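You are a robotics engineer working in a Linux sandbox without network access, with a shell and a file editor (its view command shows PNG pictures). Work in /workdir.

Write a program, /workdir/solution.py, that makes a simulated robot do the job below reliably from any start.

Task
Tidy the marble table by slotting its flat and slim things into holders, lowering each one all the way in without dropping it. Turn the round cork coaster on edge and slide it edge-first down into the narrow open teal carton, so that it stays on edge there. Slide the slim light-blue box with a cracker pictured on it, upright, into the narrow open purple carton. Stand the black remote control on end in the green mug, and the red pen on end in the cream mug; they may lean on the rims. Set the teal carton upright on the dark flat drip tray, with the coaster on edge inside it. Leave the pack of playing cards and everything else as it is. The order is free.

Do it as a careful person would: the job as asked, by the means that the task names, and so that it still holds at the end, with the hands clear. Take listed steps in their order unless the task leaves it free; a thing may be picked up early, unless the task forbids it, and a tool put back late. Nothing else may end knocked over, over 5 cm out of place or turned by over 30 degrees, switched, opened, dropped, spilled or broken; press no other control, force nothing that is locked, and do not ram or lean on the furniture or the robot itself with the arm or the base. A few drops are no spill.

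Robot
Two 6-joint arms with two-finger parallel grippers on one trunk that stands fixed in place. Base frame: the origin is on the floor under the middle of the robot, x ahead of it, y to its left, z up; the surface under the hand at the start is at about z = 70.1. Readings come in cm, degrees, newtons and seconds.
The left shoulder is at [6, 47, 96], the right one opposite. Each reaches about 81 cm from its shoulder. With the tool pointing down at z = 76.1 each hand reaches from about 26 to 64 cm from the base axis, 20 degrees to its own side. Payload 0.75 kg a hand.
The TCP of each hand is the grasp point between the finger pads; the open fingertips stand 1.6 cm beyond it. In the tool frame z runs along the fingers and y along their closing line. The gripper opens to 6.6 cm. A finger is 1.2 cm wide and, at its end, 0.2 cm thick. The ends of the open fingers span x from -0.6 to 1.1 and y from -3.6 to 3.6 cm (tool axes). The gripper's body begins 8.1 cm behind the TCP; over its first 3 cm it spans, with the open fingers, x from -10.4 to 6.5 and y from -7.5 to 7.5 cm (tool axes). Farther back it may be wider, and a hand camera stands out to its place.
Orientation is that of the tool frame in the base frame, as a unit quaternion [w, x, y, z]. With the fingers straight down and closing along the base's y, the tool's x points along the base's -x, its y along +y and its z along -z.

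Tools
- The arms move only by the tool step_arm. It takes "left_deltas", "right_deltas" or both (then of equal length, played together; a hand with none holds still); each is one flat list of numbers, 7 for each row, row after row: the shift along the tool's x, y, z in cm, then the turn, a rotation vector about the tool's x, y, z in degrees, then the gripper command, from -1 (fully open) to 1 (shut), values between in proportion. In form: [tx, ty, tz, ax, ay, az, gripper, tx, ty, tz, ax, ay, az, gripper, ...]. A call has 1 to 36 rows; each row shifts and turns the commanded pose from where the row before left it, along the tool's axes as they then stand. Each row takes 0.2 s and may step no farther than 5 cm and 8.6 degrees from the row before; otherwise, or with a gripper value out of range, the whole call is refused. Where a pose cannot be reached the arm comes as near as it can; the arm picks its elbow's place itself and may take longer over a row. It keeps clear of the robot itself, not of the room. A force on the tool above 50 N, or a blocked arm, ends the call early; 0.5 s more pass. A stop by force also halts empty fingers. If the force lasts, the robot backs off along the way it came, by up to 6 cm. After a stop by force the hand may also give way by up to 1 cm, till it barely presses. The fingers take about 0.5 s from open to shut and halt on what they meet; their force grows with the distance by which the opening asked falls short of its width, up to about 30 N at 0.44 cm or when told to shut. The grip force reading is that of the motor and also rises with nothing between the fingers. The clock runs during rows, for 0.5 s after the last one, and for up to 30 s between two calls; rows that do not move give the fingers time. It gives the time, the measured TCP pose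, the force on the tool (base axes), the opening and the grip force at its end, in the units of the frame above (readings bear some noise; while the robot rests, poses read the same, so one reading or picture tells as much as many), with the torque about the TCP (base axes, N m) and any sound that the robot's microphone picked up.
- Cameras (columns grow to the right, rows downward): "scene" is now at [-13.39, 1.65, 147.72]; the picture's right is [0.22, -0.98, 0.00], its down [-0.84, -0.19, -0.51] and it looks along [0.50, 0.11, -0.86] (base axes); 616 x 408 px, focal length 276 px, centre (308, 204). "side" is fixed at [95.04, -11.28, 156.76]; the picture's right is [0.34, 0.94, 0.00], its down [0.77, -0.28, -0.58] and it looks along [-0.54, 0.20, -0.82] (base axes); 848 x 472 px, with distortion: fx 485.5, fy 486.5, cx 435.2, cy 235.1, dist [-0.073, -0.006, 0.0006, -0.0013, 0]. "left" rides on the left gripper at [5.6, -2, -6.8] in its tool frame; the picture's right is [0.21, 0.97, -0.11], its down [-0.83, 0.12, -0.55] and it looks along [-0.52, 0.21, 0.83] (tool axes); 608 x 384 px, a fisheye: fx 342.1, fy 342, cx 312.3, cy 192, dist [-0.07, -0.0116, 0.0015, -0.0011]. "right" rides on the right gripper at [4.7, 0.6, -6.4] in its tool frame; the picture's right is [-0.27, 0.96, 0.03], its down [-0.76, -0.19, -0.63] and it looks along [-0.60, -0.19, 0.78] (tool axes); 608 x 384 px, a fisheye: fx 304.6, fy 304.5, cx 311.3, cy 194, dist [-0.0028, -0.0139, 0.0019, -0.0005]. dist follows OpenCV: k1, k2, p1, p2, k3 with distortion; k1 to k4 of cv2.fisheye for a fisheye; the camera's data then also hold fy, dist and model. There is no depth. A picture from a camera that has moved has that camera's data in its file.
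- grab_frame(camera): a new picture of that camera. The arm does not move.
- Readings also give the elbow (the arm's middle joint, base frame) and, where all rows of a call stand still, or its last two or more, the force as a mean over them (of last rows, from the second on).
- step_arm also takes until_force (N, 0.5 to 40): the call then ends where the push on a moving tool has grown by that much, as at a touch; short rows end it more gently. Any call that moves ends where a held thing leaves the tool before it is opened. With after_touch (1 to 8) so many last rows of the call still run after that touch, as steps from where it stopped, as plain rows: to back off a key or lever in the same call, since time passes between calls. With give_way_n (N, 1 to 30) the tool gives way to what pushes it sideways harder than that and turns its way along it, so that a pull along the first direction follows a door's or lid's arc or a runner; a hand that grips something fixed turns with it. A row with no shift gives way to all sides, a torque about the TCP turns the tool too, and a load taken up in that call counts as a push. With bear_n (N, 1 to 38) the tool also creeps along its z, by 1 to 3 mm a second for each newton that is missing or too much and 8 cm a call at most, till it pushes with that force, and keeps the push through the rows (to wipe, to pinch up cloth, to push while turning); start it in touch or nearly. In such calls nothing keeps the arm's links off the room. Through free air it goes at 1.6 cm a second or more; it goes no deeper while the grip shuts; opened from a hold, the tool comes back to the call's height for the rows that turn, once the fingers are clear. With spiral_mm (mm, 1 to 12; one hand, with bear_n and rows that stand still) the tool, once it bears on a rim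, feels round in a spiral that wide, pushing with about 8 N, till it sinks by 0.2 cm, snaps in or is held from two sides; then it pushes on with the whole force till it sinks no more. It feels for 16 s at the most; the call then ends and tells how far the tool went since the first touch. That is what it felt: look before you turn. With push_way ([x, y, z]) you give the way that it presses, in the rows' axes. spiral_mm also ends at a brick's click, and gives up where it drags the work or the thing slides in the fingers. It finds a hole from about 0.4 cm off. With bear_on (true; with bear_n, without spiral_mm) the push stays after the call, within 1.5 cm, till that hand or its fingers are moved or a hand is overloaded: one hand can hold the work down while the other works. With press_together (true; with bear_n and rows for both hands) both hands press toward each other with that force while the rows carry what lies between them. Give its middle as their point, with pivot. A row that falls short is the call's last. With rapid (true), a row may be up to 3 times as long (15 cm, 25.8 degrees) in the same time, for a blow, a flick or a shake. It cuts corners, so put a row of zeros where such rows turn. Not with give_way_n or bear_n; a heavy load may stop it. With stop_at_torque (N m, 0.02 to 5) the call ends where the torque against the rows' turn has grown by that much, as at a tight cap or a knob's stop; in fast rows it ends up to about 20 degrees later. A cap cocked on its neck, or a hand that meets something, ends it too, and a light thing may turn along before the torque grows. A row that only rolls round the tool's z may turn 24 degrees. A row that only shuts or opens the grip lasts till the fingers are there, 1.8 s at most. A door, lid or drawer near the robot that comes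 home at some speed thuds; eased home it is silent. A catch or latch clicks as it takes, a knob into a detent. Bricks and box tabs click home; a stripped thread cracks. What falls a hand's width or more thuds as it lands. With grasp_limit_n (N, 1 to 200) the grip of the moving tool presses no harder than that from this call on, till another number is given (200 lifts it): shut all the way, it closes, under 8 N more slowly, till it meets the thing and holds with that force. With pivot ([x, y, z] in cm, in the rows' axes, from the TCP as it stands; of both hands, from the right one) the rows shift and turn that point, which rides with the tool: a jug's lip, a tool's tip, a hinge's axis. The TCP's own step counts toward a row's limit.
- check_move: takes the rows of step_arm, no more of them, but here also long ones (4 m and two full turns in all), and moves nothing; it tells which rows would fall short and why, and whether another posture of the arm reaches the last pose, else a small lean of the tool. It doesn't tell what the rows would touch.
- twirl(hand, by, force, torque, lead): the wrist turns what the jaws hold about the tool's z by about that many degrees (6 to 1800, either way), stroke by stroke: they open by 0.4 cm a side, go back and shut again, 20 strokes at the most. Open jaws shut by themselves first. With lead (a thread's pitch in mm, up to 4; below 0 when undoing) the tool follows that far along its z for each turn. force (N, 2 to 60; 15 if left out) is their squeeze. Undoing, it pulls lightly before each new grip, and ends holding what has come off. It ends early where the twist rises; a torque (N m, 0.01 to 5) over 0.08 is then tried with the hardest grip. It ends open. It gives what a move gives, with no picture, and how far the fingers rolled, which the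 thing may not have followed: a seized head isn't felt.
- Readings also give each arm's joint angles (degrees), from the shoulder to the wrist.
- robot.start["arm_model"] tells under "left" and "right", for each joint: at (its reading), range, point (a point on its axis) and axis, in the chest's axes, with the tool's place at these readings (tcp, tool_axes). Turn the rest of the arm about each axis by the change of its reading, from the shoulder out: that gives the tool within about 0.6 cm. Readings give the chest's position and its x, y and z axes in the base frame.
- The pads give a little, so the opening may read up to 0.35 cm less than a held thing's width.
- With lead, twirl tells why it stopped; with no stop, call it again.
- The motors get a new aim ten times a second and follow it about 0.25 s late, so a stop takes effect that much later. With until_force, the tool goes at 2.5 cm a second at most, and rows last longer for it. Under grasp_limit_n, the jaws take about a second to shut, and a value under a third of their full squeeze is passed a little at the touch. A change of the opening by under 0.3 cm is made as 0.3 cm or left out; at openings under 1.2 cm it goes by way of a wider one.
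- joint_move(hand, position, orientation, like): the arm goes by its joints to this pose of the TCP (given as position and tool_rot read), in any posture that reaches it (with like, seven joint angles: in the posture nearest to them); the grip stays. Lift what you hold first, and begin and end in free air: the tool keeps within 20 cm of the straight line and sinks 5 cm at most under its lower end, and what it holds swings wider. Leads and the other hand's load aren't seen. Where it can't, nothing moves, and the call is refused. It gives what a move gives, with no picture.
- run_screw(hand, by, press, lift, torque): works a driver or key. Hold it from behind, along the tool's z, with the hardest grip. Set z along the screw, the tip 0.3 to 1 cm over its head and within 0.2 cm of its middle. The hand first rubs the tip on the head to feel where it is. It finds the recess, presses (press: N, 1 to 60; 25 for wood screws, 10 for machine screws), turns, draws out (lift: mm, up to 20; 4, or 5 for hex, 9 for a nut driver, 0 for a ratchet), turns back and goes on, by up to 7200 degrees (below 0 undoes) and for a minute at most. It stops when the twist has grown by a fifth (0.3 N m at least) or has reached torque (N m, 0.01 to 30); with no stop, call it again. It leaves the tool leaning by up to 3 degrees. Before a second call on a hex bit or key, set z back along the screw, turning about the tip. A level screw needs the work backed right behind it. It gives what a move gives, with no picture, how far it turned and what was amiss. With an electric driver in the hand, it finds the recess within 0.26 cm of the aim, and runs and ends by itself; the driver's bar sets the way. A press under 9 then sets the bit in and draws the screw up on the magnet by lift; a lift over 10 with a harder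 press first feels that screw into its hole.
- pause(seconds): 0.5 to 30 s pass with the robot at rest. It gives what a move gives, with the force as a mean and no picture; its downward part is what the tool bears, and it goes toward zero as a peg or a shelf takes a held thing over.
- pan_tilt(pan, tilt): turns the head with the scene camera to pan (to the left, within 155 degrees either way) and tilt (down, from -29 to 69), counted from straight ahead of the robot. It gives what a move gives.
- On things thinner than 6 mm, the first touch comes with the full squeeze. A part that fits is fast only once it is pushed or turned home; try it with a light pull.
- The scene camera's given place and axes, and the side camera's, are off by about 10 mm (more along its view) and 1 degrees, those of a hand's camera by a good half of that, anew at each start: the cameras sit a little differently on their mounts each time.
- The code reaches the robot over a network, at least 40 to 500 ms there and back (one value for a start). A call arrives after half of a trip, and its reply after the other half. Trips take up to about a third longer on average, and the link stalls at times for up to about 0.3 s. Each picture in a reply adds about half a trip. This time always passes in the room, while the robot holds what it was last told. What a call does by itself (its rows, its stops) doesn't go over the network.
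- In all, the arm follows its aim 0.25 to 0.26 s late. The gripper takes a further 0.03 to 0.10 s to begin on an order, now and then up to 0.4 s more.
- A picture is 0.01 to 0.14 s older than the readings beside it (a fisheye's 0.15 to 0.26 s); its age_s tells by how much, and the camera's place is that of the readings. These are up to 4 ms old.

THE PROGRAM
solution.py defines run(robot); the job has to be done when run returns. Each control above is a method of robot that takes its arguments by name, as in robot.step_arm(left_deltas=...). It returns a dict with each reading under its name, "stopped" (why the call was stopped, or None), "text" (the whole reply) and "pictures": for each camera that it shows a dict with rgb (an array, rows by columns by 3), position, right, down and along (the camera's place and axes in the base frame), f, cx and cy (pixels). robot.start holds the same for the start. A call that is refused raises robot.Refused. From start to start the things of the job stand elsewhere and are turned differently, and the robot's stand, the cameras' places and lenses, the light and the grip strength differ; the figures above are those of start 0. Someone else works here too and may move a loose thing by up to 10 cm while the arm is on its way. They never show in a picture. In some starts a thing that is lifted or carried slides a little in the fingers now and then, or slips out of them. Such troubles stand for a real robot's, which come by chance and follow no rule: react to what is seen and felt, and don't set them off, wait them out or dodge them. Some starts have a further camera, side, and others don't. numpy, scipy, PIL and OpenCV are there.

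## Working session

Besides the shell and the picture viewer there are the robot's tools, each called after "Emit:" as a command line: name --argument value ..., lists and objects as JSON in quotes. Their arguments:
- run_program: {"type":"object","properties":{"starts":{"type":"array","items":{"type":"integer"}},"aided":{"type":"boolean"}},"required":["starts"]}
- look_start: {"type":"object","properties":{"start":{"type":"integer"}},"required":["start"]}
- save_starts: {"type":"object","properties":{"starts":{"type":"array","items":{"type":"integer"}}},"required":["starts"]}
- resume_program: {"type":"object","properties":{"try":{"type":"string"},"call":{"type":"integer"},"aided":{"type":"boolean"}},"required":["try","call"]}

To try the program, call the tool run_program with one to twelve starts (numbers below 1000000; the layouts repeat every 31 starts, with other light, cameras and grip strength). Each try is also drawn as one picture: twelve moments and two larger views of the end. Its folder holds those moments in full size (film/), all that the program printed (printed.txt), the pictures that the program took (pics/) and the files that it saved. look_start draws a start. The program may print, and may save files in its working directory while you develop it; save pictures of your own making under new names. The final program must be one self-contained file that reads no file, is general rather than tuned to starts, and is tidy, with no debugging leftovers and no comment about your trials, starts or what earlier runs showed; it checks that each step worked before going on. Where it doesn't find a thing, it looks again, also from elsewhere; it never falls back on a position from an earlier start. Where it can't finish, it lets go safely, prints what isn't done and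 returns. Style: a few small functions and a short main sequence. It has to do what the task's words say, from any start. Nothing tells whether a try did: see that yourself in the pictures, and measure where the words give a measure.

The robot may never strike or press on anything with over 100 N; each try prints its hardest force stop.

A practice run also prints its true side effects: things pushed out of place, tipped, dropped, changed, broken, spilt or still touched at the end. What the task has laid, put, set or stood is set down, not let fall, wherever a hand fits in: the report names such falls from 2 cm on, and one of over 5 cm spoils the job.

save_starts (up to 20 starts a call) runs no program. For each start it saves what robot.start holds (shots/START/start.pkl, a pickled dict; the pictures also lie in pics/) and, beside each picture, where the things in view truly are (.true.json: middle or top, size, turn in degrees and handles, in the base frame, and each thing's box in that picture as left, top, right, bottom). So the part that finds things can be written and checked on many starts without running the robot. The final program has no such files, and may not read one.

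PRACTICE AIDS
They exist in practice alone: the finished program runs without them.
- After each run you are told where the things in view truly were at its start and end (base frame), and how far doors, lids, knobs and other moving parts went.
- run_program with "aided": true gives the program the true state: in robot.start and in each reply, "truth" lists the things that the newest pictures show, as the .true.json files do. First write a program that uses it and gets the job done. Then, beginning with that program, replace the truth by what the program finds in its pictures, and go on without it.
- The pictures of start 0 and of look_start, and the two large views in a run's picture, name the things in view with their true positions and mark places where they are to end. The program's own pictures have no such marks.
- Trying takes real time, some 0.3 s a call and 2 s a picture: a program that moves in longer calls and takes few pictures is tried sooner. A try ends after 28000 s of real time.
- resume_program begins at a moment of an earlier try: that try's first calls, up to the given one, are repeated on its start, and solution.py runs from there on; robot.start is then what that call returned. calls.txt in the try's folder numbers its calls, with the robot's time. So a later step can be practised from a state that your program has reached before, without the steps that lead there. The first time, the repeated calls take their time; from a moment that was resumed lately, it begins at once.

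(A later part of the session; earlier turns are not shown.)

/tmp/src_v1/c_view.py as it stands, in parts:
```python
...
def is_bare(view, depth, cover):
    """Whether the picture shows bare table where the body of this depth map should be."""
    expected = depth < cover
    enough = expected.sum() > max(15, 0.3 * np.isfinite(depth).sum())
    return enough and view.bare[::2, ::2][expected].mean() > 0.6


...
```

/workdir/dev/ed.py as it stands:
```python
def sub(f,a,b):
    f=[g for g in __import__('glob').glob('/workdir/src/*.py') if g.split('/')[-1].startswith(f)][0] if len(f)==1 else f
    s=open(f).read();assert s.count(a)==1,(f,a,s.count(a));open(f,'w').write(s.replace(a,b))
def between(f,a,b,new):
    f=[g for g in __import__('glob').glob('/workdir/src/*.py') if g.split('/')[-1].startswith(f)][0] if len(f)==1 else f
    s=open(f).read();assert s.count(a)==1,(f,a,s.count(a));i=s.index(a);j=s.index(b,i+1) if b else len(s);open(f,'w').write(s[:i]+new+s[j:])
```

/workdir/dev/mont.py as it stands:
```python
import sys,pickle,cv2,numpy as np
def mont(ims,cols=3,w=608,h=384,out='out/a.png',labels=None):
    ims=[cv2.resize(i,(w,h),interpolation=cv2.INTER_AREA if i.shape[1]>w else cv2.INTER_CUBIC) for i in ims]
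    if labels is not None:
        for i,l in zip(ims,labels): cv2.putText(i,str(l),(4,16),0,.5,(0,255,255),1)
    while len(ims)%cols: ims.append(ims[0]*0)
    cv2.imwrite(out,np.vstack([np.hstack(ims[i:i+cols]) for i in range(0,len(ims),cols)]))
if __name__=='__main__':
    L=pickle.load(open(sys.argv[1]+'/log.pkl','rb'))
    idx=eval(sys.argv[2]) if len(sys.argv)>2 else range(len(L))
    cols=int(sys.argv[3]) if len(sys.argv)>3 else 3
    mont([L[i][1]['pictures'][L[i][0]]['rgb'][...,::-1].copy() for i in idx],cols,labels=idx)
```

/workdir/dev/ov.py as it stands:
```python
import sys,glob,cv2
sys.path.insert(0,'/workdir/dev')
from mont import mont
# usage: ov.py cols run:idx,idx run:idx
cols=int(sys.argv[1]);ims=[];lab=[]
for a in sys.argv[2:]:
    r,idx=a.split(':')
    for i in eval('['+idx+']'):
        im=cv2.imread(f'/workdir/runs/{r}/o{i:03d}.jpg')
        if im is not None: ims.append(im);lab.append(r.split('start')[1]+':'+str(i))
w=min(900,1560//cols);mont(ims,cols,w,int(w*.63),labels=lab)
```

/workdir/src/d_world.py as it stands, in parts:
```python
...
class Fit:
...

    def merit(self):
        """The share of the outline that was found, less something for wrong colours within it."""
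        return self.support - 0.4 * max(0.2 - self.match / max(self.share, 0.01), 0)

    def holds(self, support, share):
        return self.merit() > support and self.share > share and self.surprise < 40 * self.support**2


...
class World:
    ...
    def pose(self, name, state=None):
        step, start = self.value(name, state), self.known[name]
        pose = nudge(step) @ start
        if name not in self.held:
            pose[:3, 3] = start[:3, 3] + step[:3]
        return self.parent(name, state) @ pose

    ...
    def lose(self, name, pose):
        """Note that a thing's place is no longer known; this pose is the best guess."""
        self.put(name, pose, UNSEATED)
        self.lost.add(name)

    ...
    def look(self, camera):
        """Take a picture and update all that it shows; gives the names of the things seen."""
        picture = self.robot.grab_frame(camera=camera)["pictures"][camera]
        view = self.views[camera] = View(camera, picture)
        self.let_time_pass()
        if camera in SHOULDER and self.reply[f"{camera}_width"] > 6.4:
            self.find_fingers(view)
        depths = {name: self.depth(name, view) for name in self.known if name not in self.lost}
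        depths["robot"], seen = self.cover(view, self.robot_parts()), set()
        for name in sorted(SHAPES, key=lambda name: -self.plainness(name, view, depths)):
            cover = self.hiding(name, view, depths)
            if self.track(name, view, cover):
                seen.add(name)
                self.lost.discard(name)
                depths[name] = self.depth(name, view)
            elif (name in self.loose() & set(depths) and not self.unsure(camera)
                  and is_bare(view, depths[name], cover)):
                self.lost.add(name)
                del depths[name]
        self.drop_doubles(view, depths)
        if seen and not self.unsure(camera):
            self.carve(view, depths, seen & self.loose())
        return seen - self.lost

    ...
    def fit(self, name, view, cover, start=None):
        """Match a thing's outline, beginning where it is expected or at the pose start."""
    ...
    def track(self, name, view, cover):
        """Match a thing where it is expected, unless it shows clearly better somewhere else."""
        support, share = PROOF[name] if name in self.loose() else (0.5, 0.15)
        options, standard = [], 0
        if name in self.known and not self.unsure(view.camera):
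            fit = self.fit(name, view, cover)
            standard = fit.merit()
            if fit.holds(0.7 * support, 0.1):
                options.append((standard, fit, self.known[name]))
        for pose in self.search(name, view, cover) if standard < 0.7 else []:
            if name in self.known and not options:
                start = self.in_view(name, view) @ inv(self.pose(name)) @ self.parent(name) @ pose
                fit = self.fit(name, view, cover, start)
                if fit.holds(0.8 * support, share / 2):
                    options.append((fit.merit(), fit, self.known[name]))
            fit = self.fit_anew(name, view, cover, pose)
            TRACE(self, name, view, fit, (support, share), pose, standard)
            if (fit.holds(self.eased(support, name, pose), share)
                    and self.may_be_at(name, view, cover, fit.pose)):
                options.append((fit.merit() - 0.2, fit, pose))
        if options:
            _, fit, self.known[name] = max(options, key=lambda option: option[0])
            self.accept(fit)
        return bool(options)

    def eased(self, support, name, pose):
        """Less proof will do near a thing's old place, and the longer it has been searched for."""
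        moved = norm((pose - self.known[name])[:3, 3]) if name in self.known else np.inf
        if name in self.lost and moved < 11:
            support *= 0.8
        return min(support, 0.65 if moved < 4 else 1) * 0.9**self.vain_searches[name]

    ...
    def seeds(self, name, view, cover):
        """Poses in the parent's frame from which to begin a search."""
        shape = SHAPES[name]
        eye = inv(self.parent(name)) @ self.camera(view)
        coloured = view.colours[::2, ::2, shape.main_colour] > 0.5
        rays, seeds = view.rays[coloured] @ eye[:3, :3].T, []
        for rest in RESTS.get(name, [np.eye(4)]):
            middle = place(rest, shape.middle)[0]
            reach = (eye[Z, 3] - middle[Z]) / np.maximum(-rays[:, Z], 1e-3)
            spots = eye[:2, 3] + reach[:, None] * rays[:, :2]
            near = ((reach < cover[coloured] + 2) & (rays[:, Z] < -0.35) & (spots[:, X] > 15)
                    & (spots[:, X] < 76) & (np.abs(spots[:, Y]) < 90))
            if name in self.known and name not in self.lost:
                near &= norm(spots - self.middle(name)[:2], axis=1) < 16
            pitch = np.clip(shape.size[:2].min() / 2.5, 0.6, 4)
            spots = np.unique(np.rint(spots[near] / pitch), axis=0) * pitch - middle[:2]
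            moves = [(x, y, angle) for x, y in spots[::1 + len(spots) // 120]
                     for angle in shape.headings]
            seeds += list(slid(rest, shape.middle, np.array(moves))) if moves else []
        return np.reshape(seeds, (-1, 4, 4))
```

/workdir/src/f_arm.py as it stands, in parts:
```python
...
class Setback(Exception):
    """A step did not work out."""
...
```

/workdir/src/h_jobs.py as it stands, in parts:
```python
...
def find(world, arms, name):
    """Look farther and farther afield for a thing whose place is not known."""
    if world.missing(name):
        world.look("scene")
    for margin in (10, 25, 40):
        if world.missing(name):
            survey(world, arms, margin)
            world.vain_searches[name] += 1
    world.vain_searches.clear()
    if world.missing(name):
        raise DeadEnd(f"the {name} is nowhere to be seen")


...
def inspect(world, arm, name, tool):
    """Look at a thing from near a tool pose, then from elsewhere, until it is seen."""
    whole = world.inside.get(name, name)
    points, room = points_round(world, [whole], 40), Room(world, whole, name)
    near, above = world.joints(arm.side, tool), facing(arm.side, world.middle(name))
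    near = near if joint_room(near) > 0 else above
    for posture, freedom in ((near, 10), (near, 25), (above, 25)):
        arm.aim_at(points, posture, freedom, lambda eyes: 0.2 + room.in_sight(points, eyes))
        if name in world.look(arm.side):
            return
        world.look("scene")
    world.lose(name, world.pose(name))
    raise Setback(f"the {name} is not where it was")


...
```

```bash
cd /workdir && cat src/c_view.py; grep -n -i "remote" src/b_shapes.py; cat dev/cm.py dev/t1.py
```

```text
# ---------------------------------------------------------------- pictures

def ramp(value, low, high, softness):
    """1 between low and high, falling off softly to 0 outside."""
    return np.clip(0.5 + np.minimum(value - low, high - value) / softness, 0, 1)


def surroundings(light):
    """The brightness of the background, with dark things closed over."""
    small = cv2.resize(light, None, fx=0.125, fy=0.125, interpolation=cv2.INTER_AREA)
    closed = cv2.morphologyEx(small, cv2.MORPH_CLOSE, np.ones((11, 11), np.uint8))
    return cv2.resize(cv2.GaussianBlur(closed, (0, 0), 1), light.shape[::-1])


def bare_marble(log, saturation, light):
    """Where the picture is grey, light and smooth; the embossed glasses are not smooth."""
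    grain = np.abs(log - cv2.GaussianBlur(log, (0, 0), 2))
    grain = cv2.medianBlur(np.clip(2000 * grain, 0, 255).astype(np.uint8), 15)
    grey = grey_erosion(saturation < 0.13, 11) & (saturation < 0.09) & (light > 0.4)
    smooth = grain < 5 + 2 * np.percentile(grain[grey] if grey.any() else 0, 30)
    cores = cv2.erode((grey & smooth).astype(np.uint8), np.ones((9, 9)))
    _, patches, stats, _ = cv2.connectedComponentsWithStats(cores)
    return cv2.dilate(cores * (stats[patches, cv2.CC_STAT_AREA] > 400), np.ones((7, 7))) > 0


def stated_pose(picture):
    pose = shift(*picture["position"])
    axes = np.array([picture["right"], picture["down"], picture["along"]]).T
    pose[:3, :3] = Rotation.from_matrix(axes).as_matrix()
    return pose


class View:
    """One picture: its lens, its stated pose and how much each pixel has of each colour."""

    def __init__(self, camera, picture):
        self.camera = camera
        self.focal = np.array([picture["f"], picture.get("fy", picture["f"])])
        self.centre = np.array([picture["cx"], picture["cy"]]) - 0.5
        self.fisheye = np.r_[1, picture["dist"]][::-1] if camera in SHOULDER else None
        self.stated = stated_pose(picture)
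        rgb = cv2.GaussianBlur(picture["rgb"].astype(np.float32), (0, 0), 0.8)
        self.size = np.array(rgb.shape[1::-1])
        self.rays = self.coarse_rays()
        self.blind = np.where(self.rays[..., Z] < np.cos(np.radians(62)), 0, np.inf)
        rgb /= self.marble(rgb[::2, ::2])
        self.log = np.log(rgb + 0.08)
        a, b = self.log[..., 0] - self.log[..., 1], self.log[..., 2] - self.log[..., 1]
        hue, saturation, light = np.degrees(np.arctan2(b, a)), np.hypot(a, b), rgb.mean(2)
        light /= np.clip(surroundings(light), 0.85, 1.7)
        self.colours = np.stack([
            ramp(np.abs(wrap(hue - (h0 + h1) / 2)), -99, (h1 - h0) / 2, 8)
            * ramp(saturation, s0, s1, 0.06) * ramp(light, l0, l1, 0.12)
            for h0, h1, s0, s1, l0, l1 in COLOURS.values()], axis=-1)
        self.bare = bare_marble(self.log.mean(2), saturation, light)

    def project(self, points):
        """Pixels of points given in the camera's axes."""
        radius = np.hypot(points[..., X], points[..., Y]) + 1e-9
        bent = self.bend(np.minimum(np.arctan2(radius, points[..., Z]), 1.4))
        return points[..., :2] * (bent / radius)[..., None] * self.focal + self.centre

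    def bend(self, angle):
        if self.fisheye is None:
            return np.tan(angle)
        return angle * np.polyval(self.fisheye, angle**2)

    def coarse_rays(self):
        """Lines of sight of every second pixel, in the camera's axes."""
        grid = np.stack(np.meshgrid(*(np.arange(0, n, 2) for n in self.size)), axis=-1)
        flat = (grid - self.centre) / self.focal
        angles = np.linspace(0, 1.4, 200)
        angle = np.interp(norm(flat, axis=-1), self.bend(angles), angles)[..., None]
        return np.concatenate([unit(flat) * np.sin(angle), np.cos(angle)], -1).astype(np.float32)

    def marble(self, rgb):
        """The colour of the table top: the commonest bright, greyish one below the horizon."""
        light = rgb.mean(2)
        greyish = (np.ptp(rgb, axis=2) < 0.5 * light) & (light > 55) & (light < 200)
        rays = self.rays @ self.stated[:3, :3].T
        reach = (self.stated[Z, 3] - TABLE_HEIGHT) / np.maximum(-rays[..., Z], 1e-3)
        ahead = self.stated[X, 3] + reach * rays[..., X]
        on_table = greyish & (ahead > 20) & (ahead < 80)
        return np.median(rgb[on_table if on_table.sum() > 500 else light >= np.median(light)], 0)

    def pixels(self, points):
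        """Row and column of points in the camera's axes, and whether they are in the picture."""
        uv = np.rint(self.project(points)).astype(int)
        inside = ((uv >= 2) & (uv < self.size - 2)).all(-1)
        uv = np.clip(uv, 0, self.size - 1)
        return uv[..., 1], uv[..., 0], inside


def depth_map(view, shape, pose, open_top=False):
    """Distance to a body along every second pixel's line of sight; pose is in the camera's axes."""
    middle = place(pose, shape.middle)[0]
    cone = 1 - (0.55 * norm(shape.size) / norm(middle))**2
    near = view.rays @ unit(middle) > (np.sqrt(cone) if cone > 0 else -1)
    depth, back = np.full(near.shape, np.inf, np.float32), inv(pose)
    depth[near] = shape.hit(back[:3, 3], view.rays[near] @ back[:3, :3].T, open_top)
    return depth


def is_bare(view, depth, cover):
    """Whether the picture shows bare table where the body of this depth map should be."""
    expected = depth < cover
    enough = expected.sum() > max(15, 0.3 * np.isfinite(depth).sum())
    return enough and view.bare[::2, ::2][expected].mean() > 0.6


def has_moved(view, shape, before, after):
    """Whether a body's colour shows beyond the pixels that it had before, or the table in them."""
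    colours = view.colours[::2, ::2]
    gained = colours[after & ~before, shape.main_colour].sum()
    vacated = colours[before & ~after, COLOUR_INDEX["marble"]].sum()
    return gained + vacated > 0.12 * after.sum()


def likeness(view, shape, poses, cover):
    """For poses in the camera's axes: the share of the body that shows its colours less the share
    that does not, the share in view, and the area that faces the camera.

    cover is the depth of whatever may hide the body."""
    painted = shape.colours >= 0
    points, colours = place(poses, shape.points[painted]), shape.colours[painted]
    distance = norm(points, axis=-1)
    normals = shape.normals[painted] @ np.swapaxes(poses[..., :3, :3], -1, -2)
    area = np.maximum(-(normals * points).sum(-1), 0) / distance**3
    row, column, inside = view.pixels(points)
    share = area / (area.sum(-1, keepdims=True) + 1e-9)
    share *= inside & (cover[row // 2, column // 2] > distance - 0.4)
    match = (share * (2 * view.colours[row, column, colours] - 1)).sum(-1)
    if len(shape.halo):
        halo = place(poses, shape.halo)
        row, column, inside = view.pixels(halo)
        bare = inside & np.isinf(cover[row // 2, column // 2])
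        match -= (bare * (1 - view.colours[row, column, COLOUR_INDEX["marble"]])).mean(-1)
    return match, share.sum(-1), (area * distance**2).sum(-1)


def find_edges(view, shape, pose, cover, reach):
    """Look for the body's outline within reach pixels of where the pose puts it.

    Gives the points of the body, the pixels found for them, the normals there and weights."""
    points, ways, own, other, colours, border = shape.edges
    sight = unit(points - inv(pose)[:3, 3])
    seen = place(pose, points)
    row, column, inside = view.pixels(seen)
    use = (((own * sight).sum(1) < -shape.sliver) & (border | ((other * sight).sum(1) > 0))
           & (colours >= 0) & inside & (cover[row // 2, column // 2] > norm(seen, axis=1) - 0.4))
    if use.sum() < 4:
        return None
    pixels = view.project(seen[use])
    along = unit(view.project(place(pose, points[use] + 0.02 * ways[use])) - pixels)
    normals = along[:, ::-1] * [-1, 1]
    steps = np.arange(-reach - 5, reach + 6)
    lines = (pixels[:, None] + steps[:, None] * normals[:, None]).astype(np.float32)
    log = cv2.remap(view.log, lines, None, cv2.INTER_LINEAR, borderMode=cv2.BORDER_REPLICATE)
    column, row = np.moveaxis(np.clip(np.rint(lines).astype(int), 0, view.size - 1), -1, 0)
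    colour = view.colours[row, column, colours[use, None]]
    contrast = norm(np.gradient(log, axis=1), axis=-1)
    ending = cv2.filter2D(colour, -1, np.array([[1, 1, 1, 0.5, 0, -0.5, -1, -1, -1]]) / 3.5)
    merit = np.clip(ending, 0, 1) * contrast / (contrast + 0.03)
    merit *= (contrast >= np.roll(contrast, 1, 1)) & (contrast >= np.roll(contrast, -1, 1))
    best = (merit * np.exp(-0.5 * (steps / reach)**2))[:, 5:-5].argmax(1) + 5
    each = np.arange(len(best))
    before, peak, after = (contrast[each, best + k] for k in (-1, 0, 1))
    offset = steps[best] + np.clip((after - before) / (4 * peak - 2 * before - 2 * after + 1e-9), -1, 1)
    weight = merit[each, best]
    return points[use], pixels + offset[:, None] * normals, normals, weight * (weight > 0.15)


139:    "remote": Shape(slab(17.6, 4.55, [0.3, 1.45], 1.4), "black", rough=0.12, halo=1.2),
# cm.py colour run:i,j : colour maps (red = colour, green = marble)
exec(open('/workdir/dev/lib.py').read())
ims=[];lab=[]
for a in sys.argv[2:]:
    run,I=a.split(':')
    for i in map(int,I.split(',')):
        w,cam=at(run,i);p=w.robot.cur['pictures'][cam];v=View(cam,p)
        print(i,v.marble(p['rgb'][::2,::2].astype(np.float32)))
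        im=p['rgb'][...,::-1]*.6;im[...,2]+=120*v.colours[...,COLOUR_INDEX[sys.argv[1]]];im[...,1]+=90*v.colours[...,COLOUR_INDEX['marble']]
        ims.append(im.clip(0,255).astype(np.uint8));lab.append(str(i))
mont(ims,3,520,330,labels=lab)
# t1.py name run:i,j ... : what the tracker weighs
exec(open('/workdir/dev/lib.py').read())
N=sys.argv[1]
for a in sys.argv[2:]:
    run,I=a.split(':')
    for i in map(int,I.split(',')):
        w,cam=at(run,i);m0=w.middle(N) if N in w.known else 0
        def TRACE(w,name,view,fit,proof,pose,std):
            if name==N: print('   try',(place(w.parent(name)@pose,SHAPES[name].middle)[0]-m0).round(1),'s%.2f sh%.2f m%.2f su%.0f'%(fit.support,fit.share,fit.match,fit.surprise))
        _t=World.track
        def tr(w,name,view,cover):
            if name==N and N in w.known: f=w.fit(name,view,cover);print(run,i,cam,'std s%.2f sh%.2f m%.2f su%.0f'%(f.support,f.share,f.match,f.surprise))
            return _t(w,name,view,cover)
        World.track=tr;s=w.look(cam);World.track=_t;print('   ->',N in s,(w.middle(N)-m0).round(1) if N in w.known else '')
```

```bash
cd /workdir && export OMP_NUM_THREADS=1 && grep -n -A16 "^COLOURS" src/b_shapes.py; python3 dev/cm.py black 039_start135:61,62,65,69,176,177; python3 dev/t1.py remote 039_start135:61,62,65,69,174,175,176,177; grep -v " move " runs/039_start135/notes.txt | grep -A16 "PLAN remote right 0.3" | cut -c1-150
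```

```text
4:COLOURS = {
5-    "red": (-28, 20, 0.18, 9, 0.15, 9),
6-    "purple": (15, 88, 0.10, 9, 0.05, 9),
7-    "light blue": (92, 138, 0.14, 0.64, 0.20, 9),
8-    "slate": (135, 192, 0.09, 0.58, -1, 0.58),
9-    "teal": (164, 212, 0.16, 9, 0.15, 9),
10-    "green": (208, 245, 0.20, 9, 0.08, 9),
11-    "cork": (-76, -36, 0.31, 9, 0.15, 9),
12-    "cream": (-98, -46, 0.075, 0.36, 0.22, 9),
13-    "card": (-88, -28, 0.06, 0.34, 0.05, 9),
14-    "black": (-200, 200, -1, 0.13, -1, 0.64),
15-    "marble": (-200, 200, -1, 0.10, 0.66, 9),
16-}
17-COLOUR_INDEX = {None: -1, **{name: i for i, name in enumerate(COLOURS)}}
18-
19-
20-class Shape:
61 [74. 82. 80.]
62 [71. 79. 77.]
65 [67. 75. 73.]
69 [ 93. 101.  97.]
176 [95. 95. 95.]
177 [94. 94. 94.]
039_start135 61 left std s0.78 sh0.39 m-0.12 su0
   try [-7.5  6.6  0. ] s0.23 sh0.25 m0.07 su1
   try [-3.7  0.4  0. ] s0.00 sh0.00 m0.00 su0
   -> True [-0.  0.  0.]
039_start135 62 left std s0.75 sh0.31 m-0.13 su0
   try [-7.7  5.9  0. ] s0.29 sh0.27 m0.09 su0
   try [ 0.2 -0.2  0. ] s0.00 sh0.00 m0.00 su1
   try [-3.5 -1.   0. ] s0.60 sh0.13 m0.13 su2
   -> False [0. 0. 0.]
039_start135 65 left std s0.77 sh0.40 m-0.15 su0
   try [-6.8  6.4  0. ] s0.50 sh0.23 m0.09 su0
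   try [-3.9  1.   0. ] s0.00 sh0.00 m0.00 su0
   -> False [0. 0. 0.]
039_start135 69 left std s0.50 sh0.29 m-0.17 su0
   try [-9.5  6.6  0. ] s0.53 sh0.35 m0.12 su0
   try [3.1 7.2 0. ] s0.00 sh0.00 m0.00 su0
   try [ 2.5 -0.6  0. ] s0.00 sh0.00 m0.00 su0
   -> False [0. 0. 0.]
039_start135 174 right std s0.85 sh0.53 m0.33 su1
   -> True [ 0. -0. -0.]
039_start135 175 right std s0.07 sh0.58 m-0.76 su0
   try [0.5 6.5 0.1] s0.55 sh0.86 m0.57 su0
   try [ -3.6 -10.1   0.1] s0.00 sh0.00 m0.00 su0
   try [-0.7  6.2  0.1] s0.63 sh0.68 m0.39 su0
   -> False [ 0.  0. -0.]
039_start135 176 scene std s0.00 sh0.00 m0.00 su0
   try [ 31.1 -68.5   0.2] s0.72 sh1.00 m0.81 su0
   try [ 30.4 -68.5   0.2] s0.72 sh1.00 m0.80 su0
   try [ 3.  62.7  0.2] s0.56 sh1.00 m0.66 su0
   try [-2.7 -3.4  0.1] s0.61 sh0.21 m0.01 su3
   -> False [ 0. -0.  0.]
039_start135 177 scene std s0.00 sh0.00 m0.00 su0
   try [ 34.9 -68.5   0.2] s0.81 sh0.93 m0.84 su0
   try [ 3.  62.5  0.2] s0.56 sh1.00 m0.67 su0
   try [-2.2  4.2  0.2] s0.64 sh0.74 m0.36 su0
   try [-3.2  4.6  0.1] s0.65 sh0.70 m0.28 su0
   -> True [ 34.4 -68.4   0.1]
PLAN remote right 0.3 Plan False
> pick remote
  pic 173 r 953 coas crac purp teal remo tray  
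  pic 174 r 958 coas crac purp teal crea remo tray  
confirm remote True [-0.  -0.   0.  -0.2 -0.  -0.1] [ 2.4  0.1  3.3 -0.6 -0.4  0.5]
  pic 175 r 963 coas crac purp teal crea tray LOST {'remote'}
      try remote [ 65.2 -56.5  71.7] sup 0.72 share 1.00 match 0.81
      try remote [ 64.6 -56.5  71.7] sup 0.72 share 1.00 match 0.80
      try remote [37.1 74.7 71.7] sup 0.56 share 1.00 match 0.66
      try remote [31.4  8.6 71.7] sup 0.61 share 0.21 match 0.01
  pic 176 s 963 crac purp teal crea pen tray LOST {'remote'}
confirm remote False [ 0. -0.  0. -0.  0. -0.] [ 0.2  0.1  0.1 -0.1  0.2  0. ]
! SETBACK pick the remote or the load has shifted
      try remote [ 69.  -56.5  71.7] sup 0.81 share 0.93 match 0.84
      try remote [37.1 74.4 71.7] sup 0.56 share 1.00 match 0.67
      try remote [31.9 16.2 71.7] sup 0.64 share 0.74 match 0.36
      try remote [30.9 16.5 71.7] sup 0.65 share 0.70 match 0.28
```

View /workdir/out/a.png

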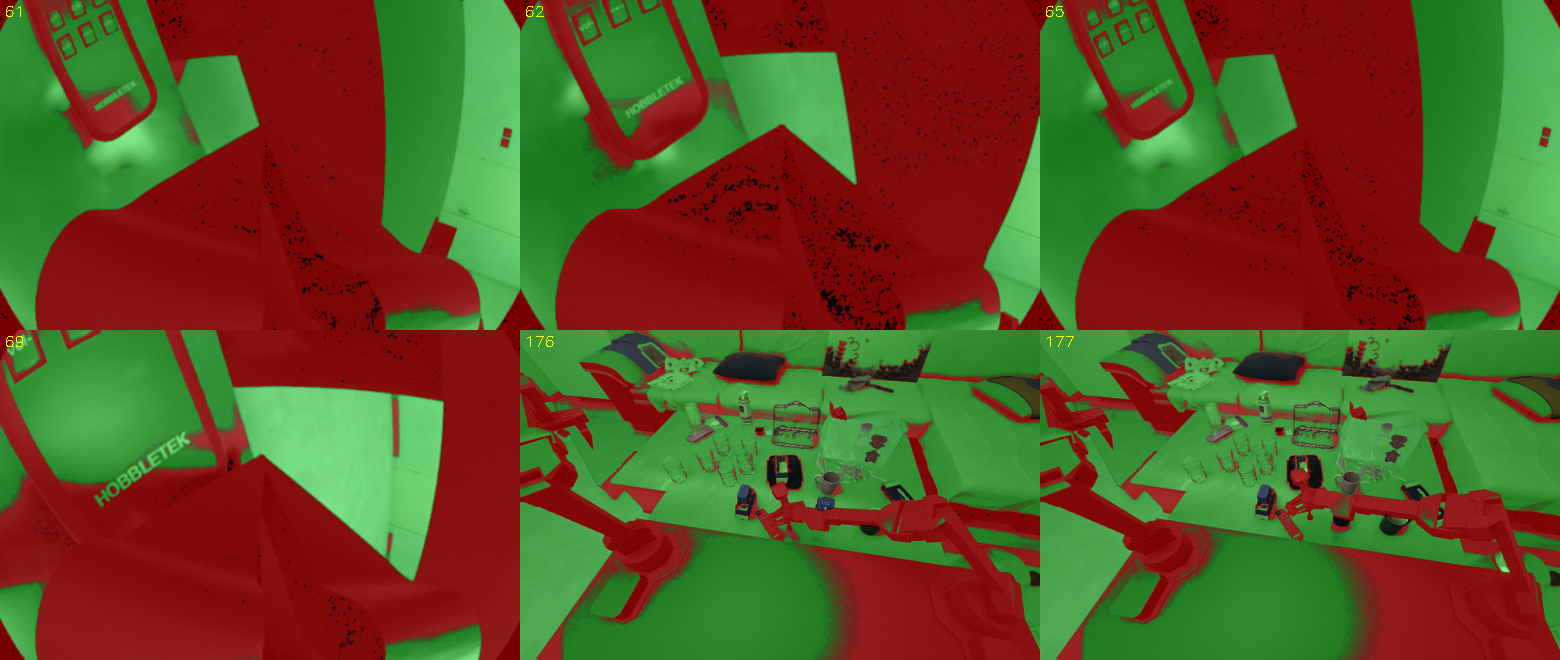

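```bash
cd /workdir && export OMP_NUM_THREADS=1 && python3 - <<'E'
exec(open('dev/ed.py').read())
between('d','    def merit(self):','    def holds','''    def merit(self):
        """The share of the outline that was found, less something for wrong colours within it.
        Within a nearly whole outline they count for less, since they may be mere gloss."""
        wrong = max(0.2 - self.match / max(self.share, 0.01), 0)
        return self.support - wrong * np.interp(self.support, [0.55, 0.8], [0.4, 0.1])

''')
sub('d','''and is_bare(view, depths[name], cover)):''','''and is_bare(view, depths[name], cover) and self.fit(name, view, cover).support < 0.3):''')
sub('d','''        """Match a thing where it is expected, unless it shows clearly better somewhere else."""
''','''        """Match a thing where it is expected, unless it shows clearly better somewhere else.
        One that has been sought in vain has to be seen from near by."""
        if self.vain_searches[name] and view.camera == "scene":
            return False
''')
sub('d','* 0.9**self.vain_searches[name]','* 0.93**self.vain_searches[name]')
sub('d','''            if name in self.known and name not in self.lost:
                near &=''','''            if name in self.known and not (name in self.lost and self.vain_searches[name]):
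                near &=''')
sub('h','    world.vain_searches.clear()\n','    del world.vain_searches[name]\n')
sub('h','''    world.lose(name, world.pose(name))
    raise Setback(f"the {name} is not where it was")''','''    world.lose(name, world.pose(name))
    world.vain_searches[name] += 1
    raise Setback(f"the {name} is not where it was")''')
E
python3 dev/t1.py remote 039_start135:62,65,69,177 | grep -v try; grep -A60 "PLAN pen" runs/039_start9/notes.txt | cut -c1-170 | head -75
```

```text
039_start135 62 left std s0.75 sh0.31 m-0.13 su0
   -> True [-0. -0. -0.]
039_start135 65 left std s0.77 sh0.40 m-0.15 su0
   -> True [0. 0. 0.]
039_start135 69 left std s0.50 sh0.29 m-0.17 su0
   -> False [0. 0. 0.]
039_start135 177 scene std s0.00 sh0.00 m0.00 su0
   -> True [-2.2  4.4  0.2]
PLAN pen right 0.5 Plan False
         move l 42 to [ 50. -14. 100.   0.  90.   0.] miss [-0.07  0.08  0.01] w 5.6
> pick pen
         move r 44 to [ 65.  42.  69.  40.  39. -29.] miss [-0.78  0.15 -0.16] w 3.61
  pic 76 r 470 crac purp teal pen tray  
         move r 5 to [ 61.  47.  67.  37.  42. -59.] miss [-0.15  0.12 -0.08] w 3.61
         move r 4 to [ 61.  51.  67.  40.  38. -64.] miss [-0.27 -0.35 -0.53] w 3.61
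  pic 77 r 474 purp pen  
confirm pen True [ 0.   0.  -0.   0.1  0.   0.1] [ 1.7 -0.3  3.   1.1 -0.8 -1.1]
         move r 4 to [ 61.  56.  67.  43.  35. -68.] miss [0.29 0.43 0.79] w 3.61
         move r 1 to [ 61.  56.  67.  43.  35. -68.] miss [-0.2  -0.07 -0.27] w 3.61
         move r 1 to [ 61.  56.  67.  43.  35. -68.] miss [-0.11 -0.3  -0.34] w 3.61
         move r 1 to [ 61.  56.  67.  43.  35. -68.] miss [0.05 0.01 0.04] w 3.61
  pic 78 r 480 purp pen  
confirm pen True [-0.   0.   0.  -0.  -0.  -0.1] [-0.   0.  -0.  -0.3  0.  -0.2]
         move r 1 to [ 61.  56.  67.  43.  35. -68.] miss [-0.01  0.07  0.05] w 3.61
         move r 8 to [ 61.  62.  64.  47.  32. -72.] miss [0.11 0.09 0.33] w 3.67
  pic 79 r 484 pen  
confirm pen True [ 0.   0.  -0.   0.1  0.   0.1] [ 0.2  0.1  0.2 -0.1  0.2  0.3]
         move r 1 to [ 61.  62.  64.  47.  32. -72.] miss [-0.04  0.19  0.31] w 0.87
  pic 80 r 488 purp pen*   T:[-2.3 -0.2  3.5] err [ 0.  -0.2  0.1] tilt 1 z69.5
{'pen', 'purple carton'}
         move r 18 to [ 61.  47.  67.  37.  42. -59.] miss [ 0.05  0.07 -0.14] w 0.87
  pic 81 r 493 crac purp pen*   T:[-2.3 -0.   3.5] err [ 0.1 -0.   0.1] tilt 1 z82.0
> slot_in pen
         move r 16 to [ 55.  42.  61. -48.  68. -83.] miss [-0.04  0.16  0.43] w 0.87
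  pic 82 r 499 gree teal crea pen* tray   T:[-2.3  0.1  3.3] err [ 0.   0.1 -0.1] tilt 85 z83.5
         move r 3 to [ 48.  43.  60. -53.  73. -83.] miss [-0.04 -0.06 -0.39] w 0.87
         move l 35 to [ -24.   21.   60.  -31.   63. -119.] miss [ 0.01 -0.07 -0.24] w 5.6
  pic 83 r 510 crea pen*   T:[-2.3  0.1  3.2] err [ 0.1  0.1 -0.2] tilt 90 z83.9
  pic 84 l 510 coas crac purp teal crea pen* tray   T:[-2.3  0.   3.3] err [-0.1  0.  -0. ] tilt 90 z83.9
confirm cream mug True [-0.1 -0.   0.1  0.3  0.2 -0.3] [-10.9  -0.2   7.9   0.2   0.2   0.1]
         move r 4 to [ 48.  45.  63. -54.  70. -79.] miss [ 0.04 -0.21 -0.18] w 0.87
         move r 1 to [ 48.  45.  63. -54.  70. -79.] miss [ 0.05 -0.03 -0.05] w 0.87
  pic 85 r 516 crea pen*   T:[-2.2  0.   3.2] err [ 0.1  0.  -0.1] tilt 90 z80.7
  pic 86 l 516 coas crac purp teal crea pen* tray   T:[-2.2  0.   3.2] err [-0. -0. -0.] tilt 90 z80.7
confirm cream mug True [-0.1 -0.   0.1  0.2 -0.1 -0.2] [ 0.   0.1 -0.  -0.  -0.1  0. ]
         move r 1 to [ 48.  45.  63. -54.  70. -79.] miss [0.12 0.08 0.39] w 0.87
         move r 1 to [ 48.  45.  63. -54.  70. -79.] miss [0.03 0.04 0.15] w 0.87
         move r 1 to [ 48.  45.  63. -54.  70. -79.] miss [-0.05 -0.07 -0.2 ] w 0.87
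         move r 1 to [ 48.  45.  63. -54.  70. -79.] miss [0.02 0.   0.11] w 0.87
         move r 6 to [ 48.  48.  65. -56.  67. -75.] miss [-0.01  0.02 -0.03] w 0.87
  pic 87 r 524 crea pen*   T:[-2.4  0.1  3.3] err [-0.2  0.1  0.1] tilt 90 z77.4
  pic 88 l 524 coas crac purp teal crea pen* tray   T:[-2.5  0.1  3.3] err [-0.3  0.1  0.2] tilt 90 z77.3
confirm cream mug True [-0.1  0.   0.1  0.3  0.2 -0. ] [-5.8  0.1  4.3  0.1  0.1  0.2]
         move r 11 to [ 48.  54.  65. -58.  64. -69.] miss [0.27 0.33 1.37] w 0.87
  pic 89 r 529 crea pen*   T:[-2.3  0.   3.2] err [-0.2 -0.   0.1] tilt 91 z72.9
  pic 90 l 529 coas crac purp teal crea remo pen* tray   T:[-2.3  0.   3.2] err [-0.2 -0.   0.1] tilt 91 z72.9
confirm cream mug True [-0.   0.   0.   0.   0.  -0.2] [-2.2  0.4  1.4 -0.5 -0.5  0.1]
! SETBACK slot_in the pen caught on the cream mug
         move r 17 to [ 48.  43.  61. -53.  72. -83.] miss [ 0.03 -0.07  0.15] w 0.87
         move l 35 to [ 50. -14. 100.   0.  90.   0.] miss [-0.08 -0.23  0.04] w 5.6
> set_down pen
         move r 21 to [ 61.  47.  67.  37.  42. -59.] miss [ 0.06  0.   -0.01] w 0.87
         move r 9 to [ 61.  58.  66.  45.  34. -70.] miss [-0.17  0.14 -0.05] w 0.87
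         move r 1 to [ 61.  58.  66.  45.  34. -70.] miss [-0.01  0.21 -0.02] w 0.87
         move r 1 to [ 61.  58.  66.  45.  34. -70.] miss [ 0.    0.07 -0.12] w 0.87
         move r 1 to [ 61.  58.  66.  45.  34. -70.] miss [-0.04 -0.08 -0.13] w 0.87
         move r 6 to [ 61.  62.  64.  47.  32. -72.] miss [0.13 0.21 0.46] w 0.87
> let_go pen
         move r 1 to [ 61.  62.  64.  47.  32. -72.] miss [0.33 0.18 0.48] w 3.56
--
PLAN pen right 0.5 Plan False
> pick pen
         move r 8 to [ 65.  47.  64.  34.  41. -25.] miss [-0.01 -0.12  0.39] w 3.56
  pic 93 r 566 crac purp teal pen tray  
         move r 5 to [ 61.  47.  66.  35.  42. -57.] miss [-0.07 -0.28 -0.47] w 3.56
         move r 4 to [ 61.  51.  67.  39.  38. -62.] miss [ 0.06 -0.07  0.06] w 3.56
  pic 94 r 571 purp pen  
confirm pen True [ 0.  -0.   0.  -0.   0.  -0.1] [ 2.4  0.1  3.5 -0.2  0.3 -0.2]
         move r 4 to [ 61.  56.  66.  42.  35. -66.] miss [-0.1  -0.22 -0.21] w 3.56
         move r 1 to [ 61.  56.  66.  42.  35. -66.] miss [ 0.09  0.02 -0.  ] w 3.56
  pic 95 r 574 purp pen  
confirm pen True [-0.   0.  -0.  -0.1 -0.2 -0.1] [-0.2  0.1 -0.1 -0.3 -0.4 -0.5]
         move r 1 to [ 61.  56.  66.  42.  35. -66.] miss [-0.08  0.03 -0.09] w 3.56
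```

```bash
cd /workdir && export OMP_NUM_THREADS=1 && grep -B5 -E "SETBACK slot_in|> let_go pen cream" runs/039_start9/notes.txt | cut -c1-150 | grep -v " l [0-9]" | head -60; python3 dev/ov.py 2 039_start9:88,89,90,92
```

```text
confirm cream mug True [-0.1  0.   0.1  0.3  0.2 -0. ] [-5.8  0.1  4.3  0.1  0.1  0.2]
         move r 11 to [ 48.  54.  65. -58.  64. -69.] miss [0.27 0.33 1.37] w 0.87
  pic 89 r 529 crea pen*   T:[-2.3  0.   3.2] err [-0.2 -0.   0.1] tilt 91 z72.9
confirm cream mug True [-0.   0.   0.   0.   0.  -0.2] [-2.2  0.4  1.4 -0.5 -0.5  0.1]
! SETBACK slot_in the pen caught on the cream mug
--
confirm cream mug True [-0.  -0.   0.1  0.1  0.2  0.1] [-5.9 -0.   4.2  0.   0.2  0.1]
         move r 10 to [ 48.  55.  65. -58.  65. -70.] miss [0.42 0.26 1.55] w 0.87
  pic 106 r 618 crea pen*   T:[-2.3  0.1  3.1] err [-0.2  0.1  0.1] tilt 90 z73.1
confirm cream mug True [-0.  -0.  -0.  -0.2 -0.2  0. ] [-2.4  0.5  1.4 -1.1 -0.6 -0.2]
! SETBACK slot_in the pen caught on the cream mug
--
confirm cream mug True [-0.   0.   0.  -0.1  0.   0.1] [-5.9 -0.   4.1 -0.2  0.3 -0.3]
         move r 10 to [ 48.  55.  64. -59.  65. -69.] miss [0.31 0.07 1.47] w 0.84
  pic 123 r 711 crea pen*   T:[-2.5  0.1  3.3] err [-0.2  0.1  0. ] tilt 91 z73.0
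confirm cream mug True [ 0.  -0.  -0.   0.  -0.5  0.5] [-2.3  0.2  1.3 -0.3 -0.8  0.1]
! SETBACK slot_in the pen caught on the cream mug
--
confirm cream mug True [-0.  -0.   0.1  0.   0.2  0.2] [-6.1  0.1  4.3 -0.2  0.3 -0. ]
         move r 10 to [ 48.  55.  63. -59.  66. -69.] miss [0.31 0.2  1.76] w 0.87
  pic 140 r 807 crea pen*   T:[-2.3  0.1  3.2] err [-0.2  0.1  0.1] tilt 91 z73.3
confirm cream mug True [-0.  -0.  -0.  -0.1 -0.1  0.1] [-2.5  0.4  1.5 -1.  -0.5 -0.1]
! SETBACK slot_in the pen caught on the cream mug
--
         move r 10 to [ 41.  39.  84. -50.  37. -96.] miss [0.02 0.15 0.34] w 0.81
  pic 160 r 918 coas teal crea tray   T:[-3.  -0.1  5.2] err [-0.3  0.1  0.3] tilt 91 z71.7
confirm cream mug True [ 0.   0.   0.  -0.1 -0.2  0.1] [-1.1  0.1  1.2 -0.4 -0.6 -0.1]
         move r 5 to [ 42.  41.  84. -52.  35. -93.] miss [-0.05  0.03  0.06] w 0.81
> let_go pen cream mug
```

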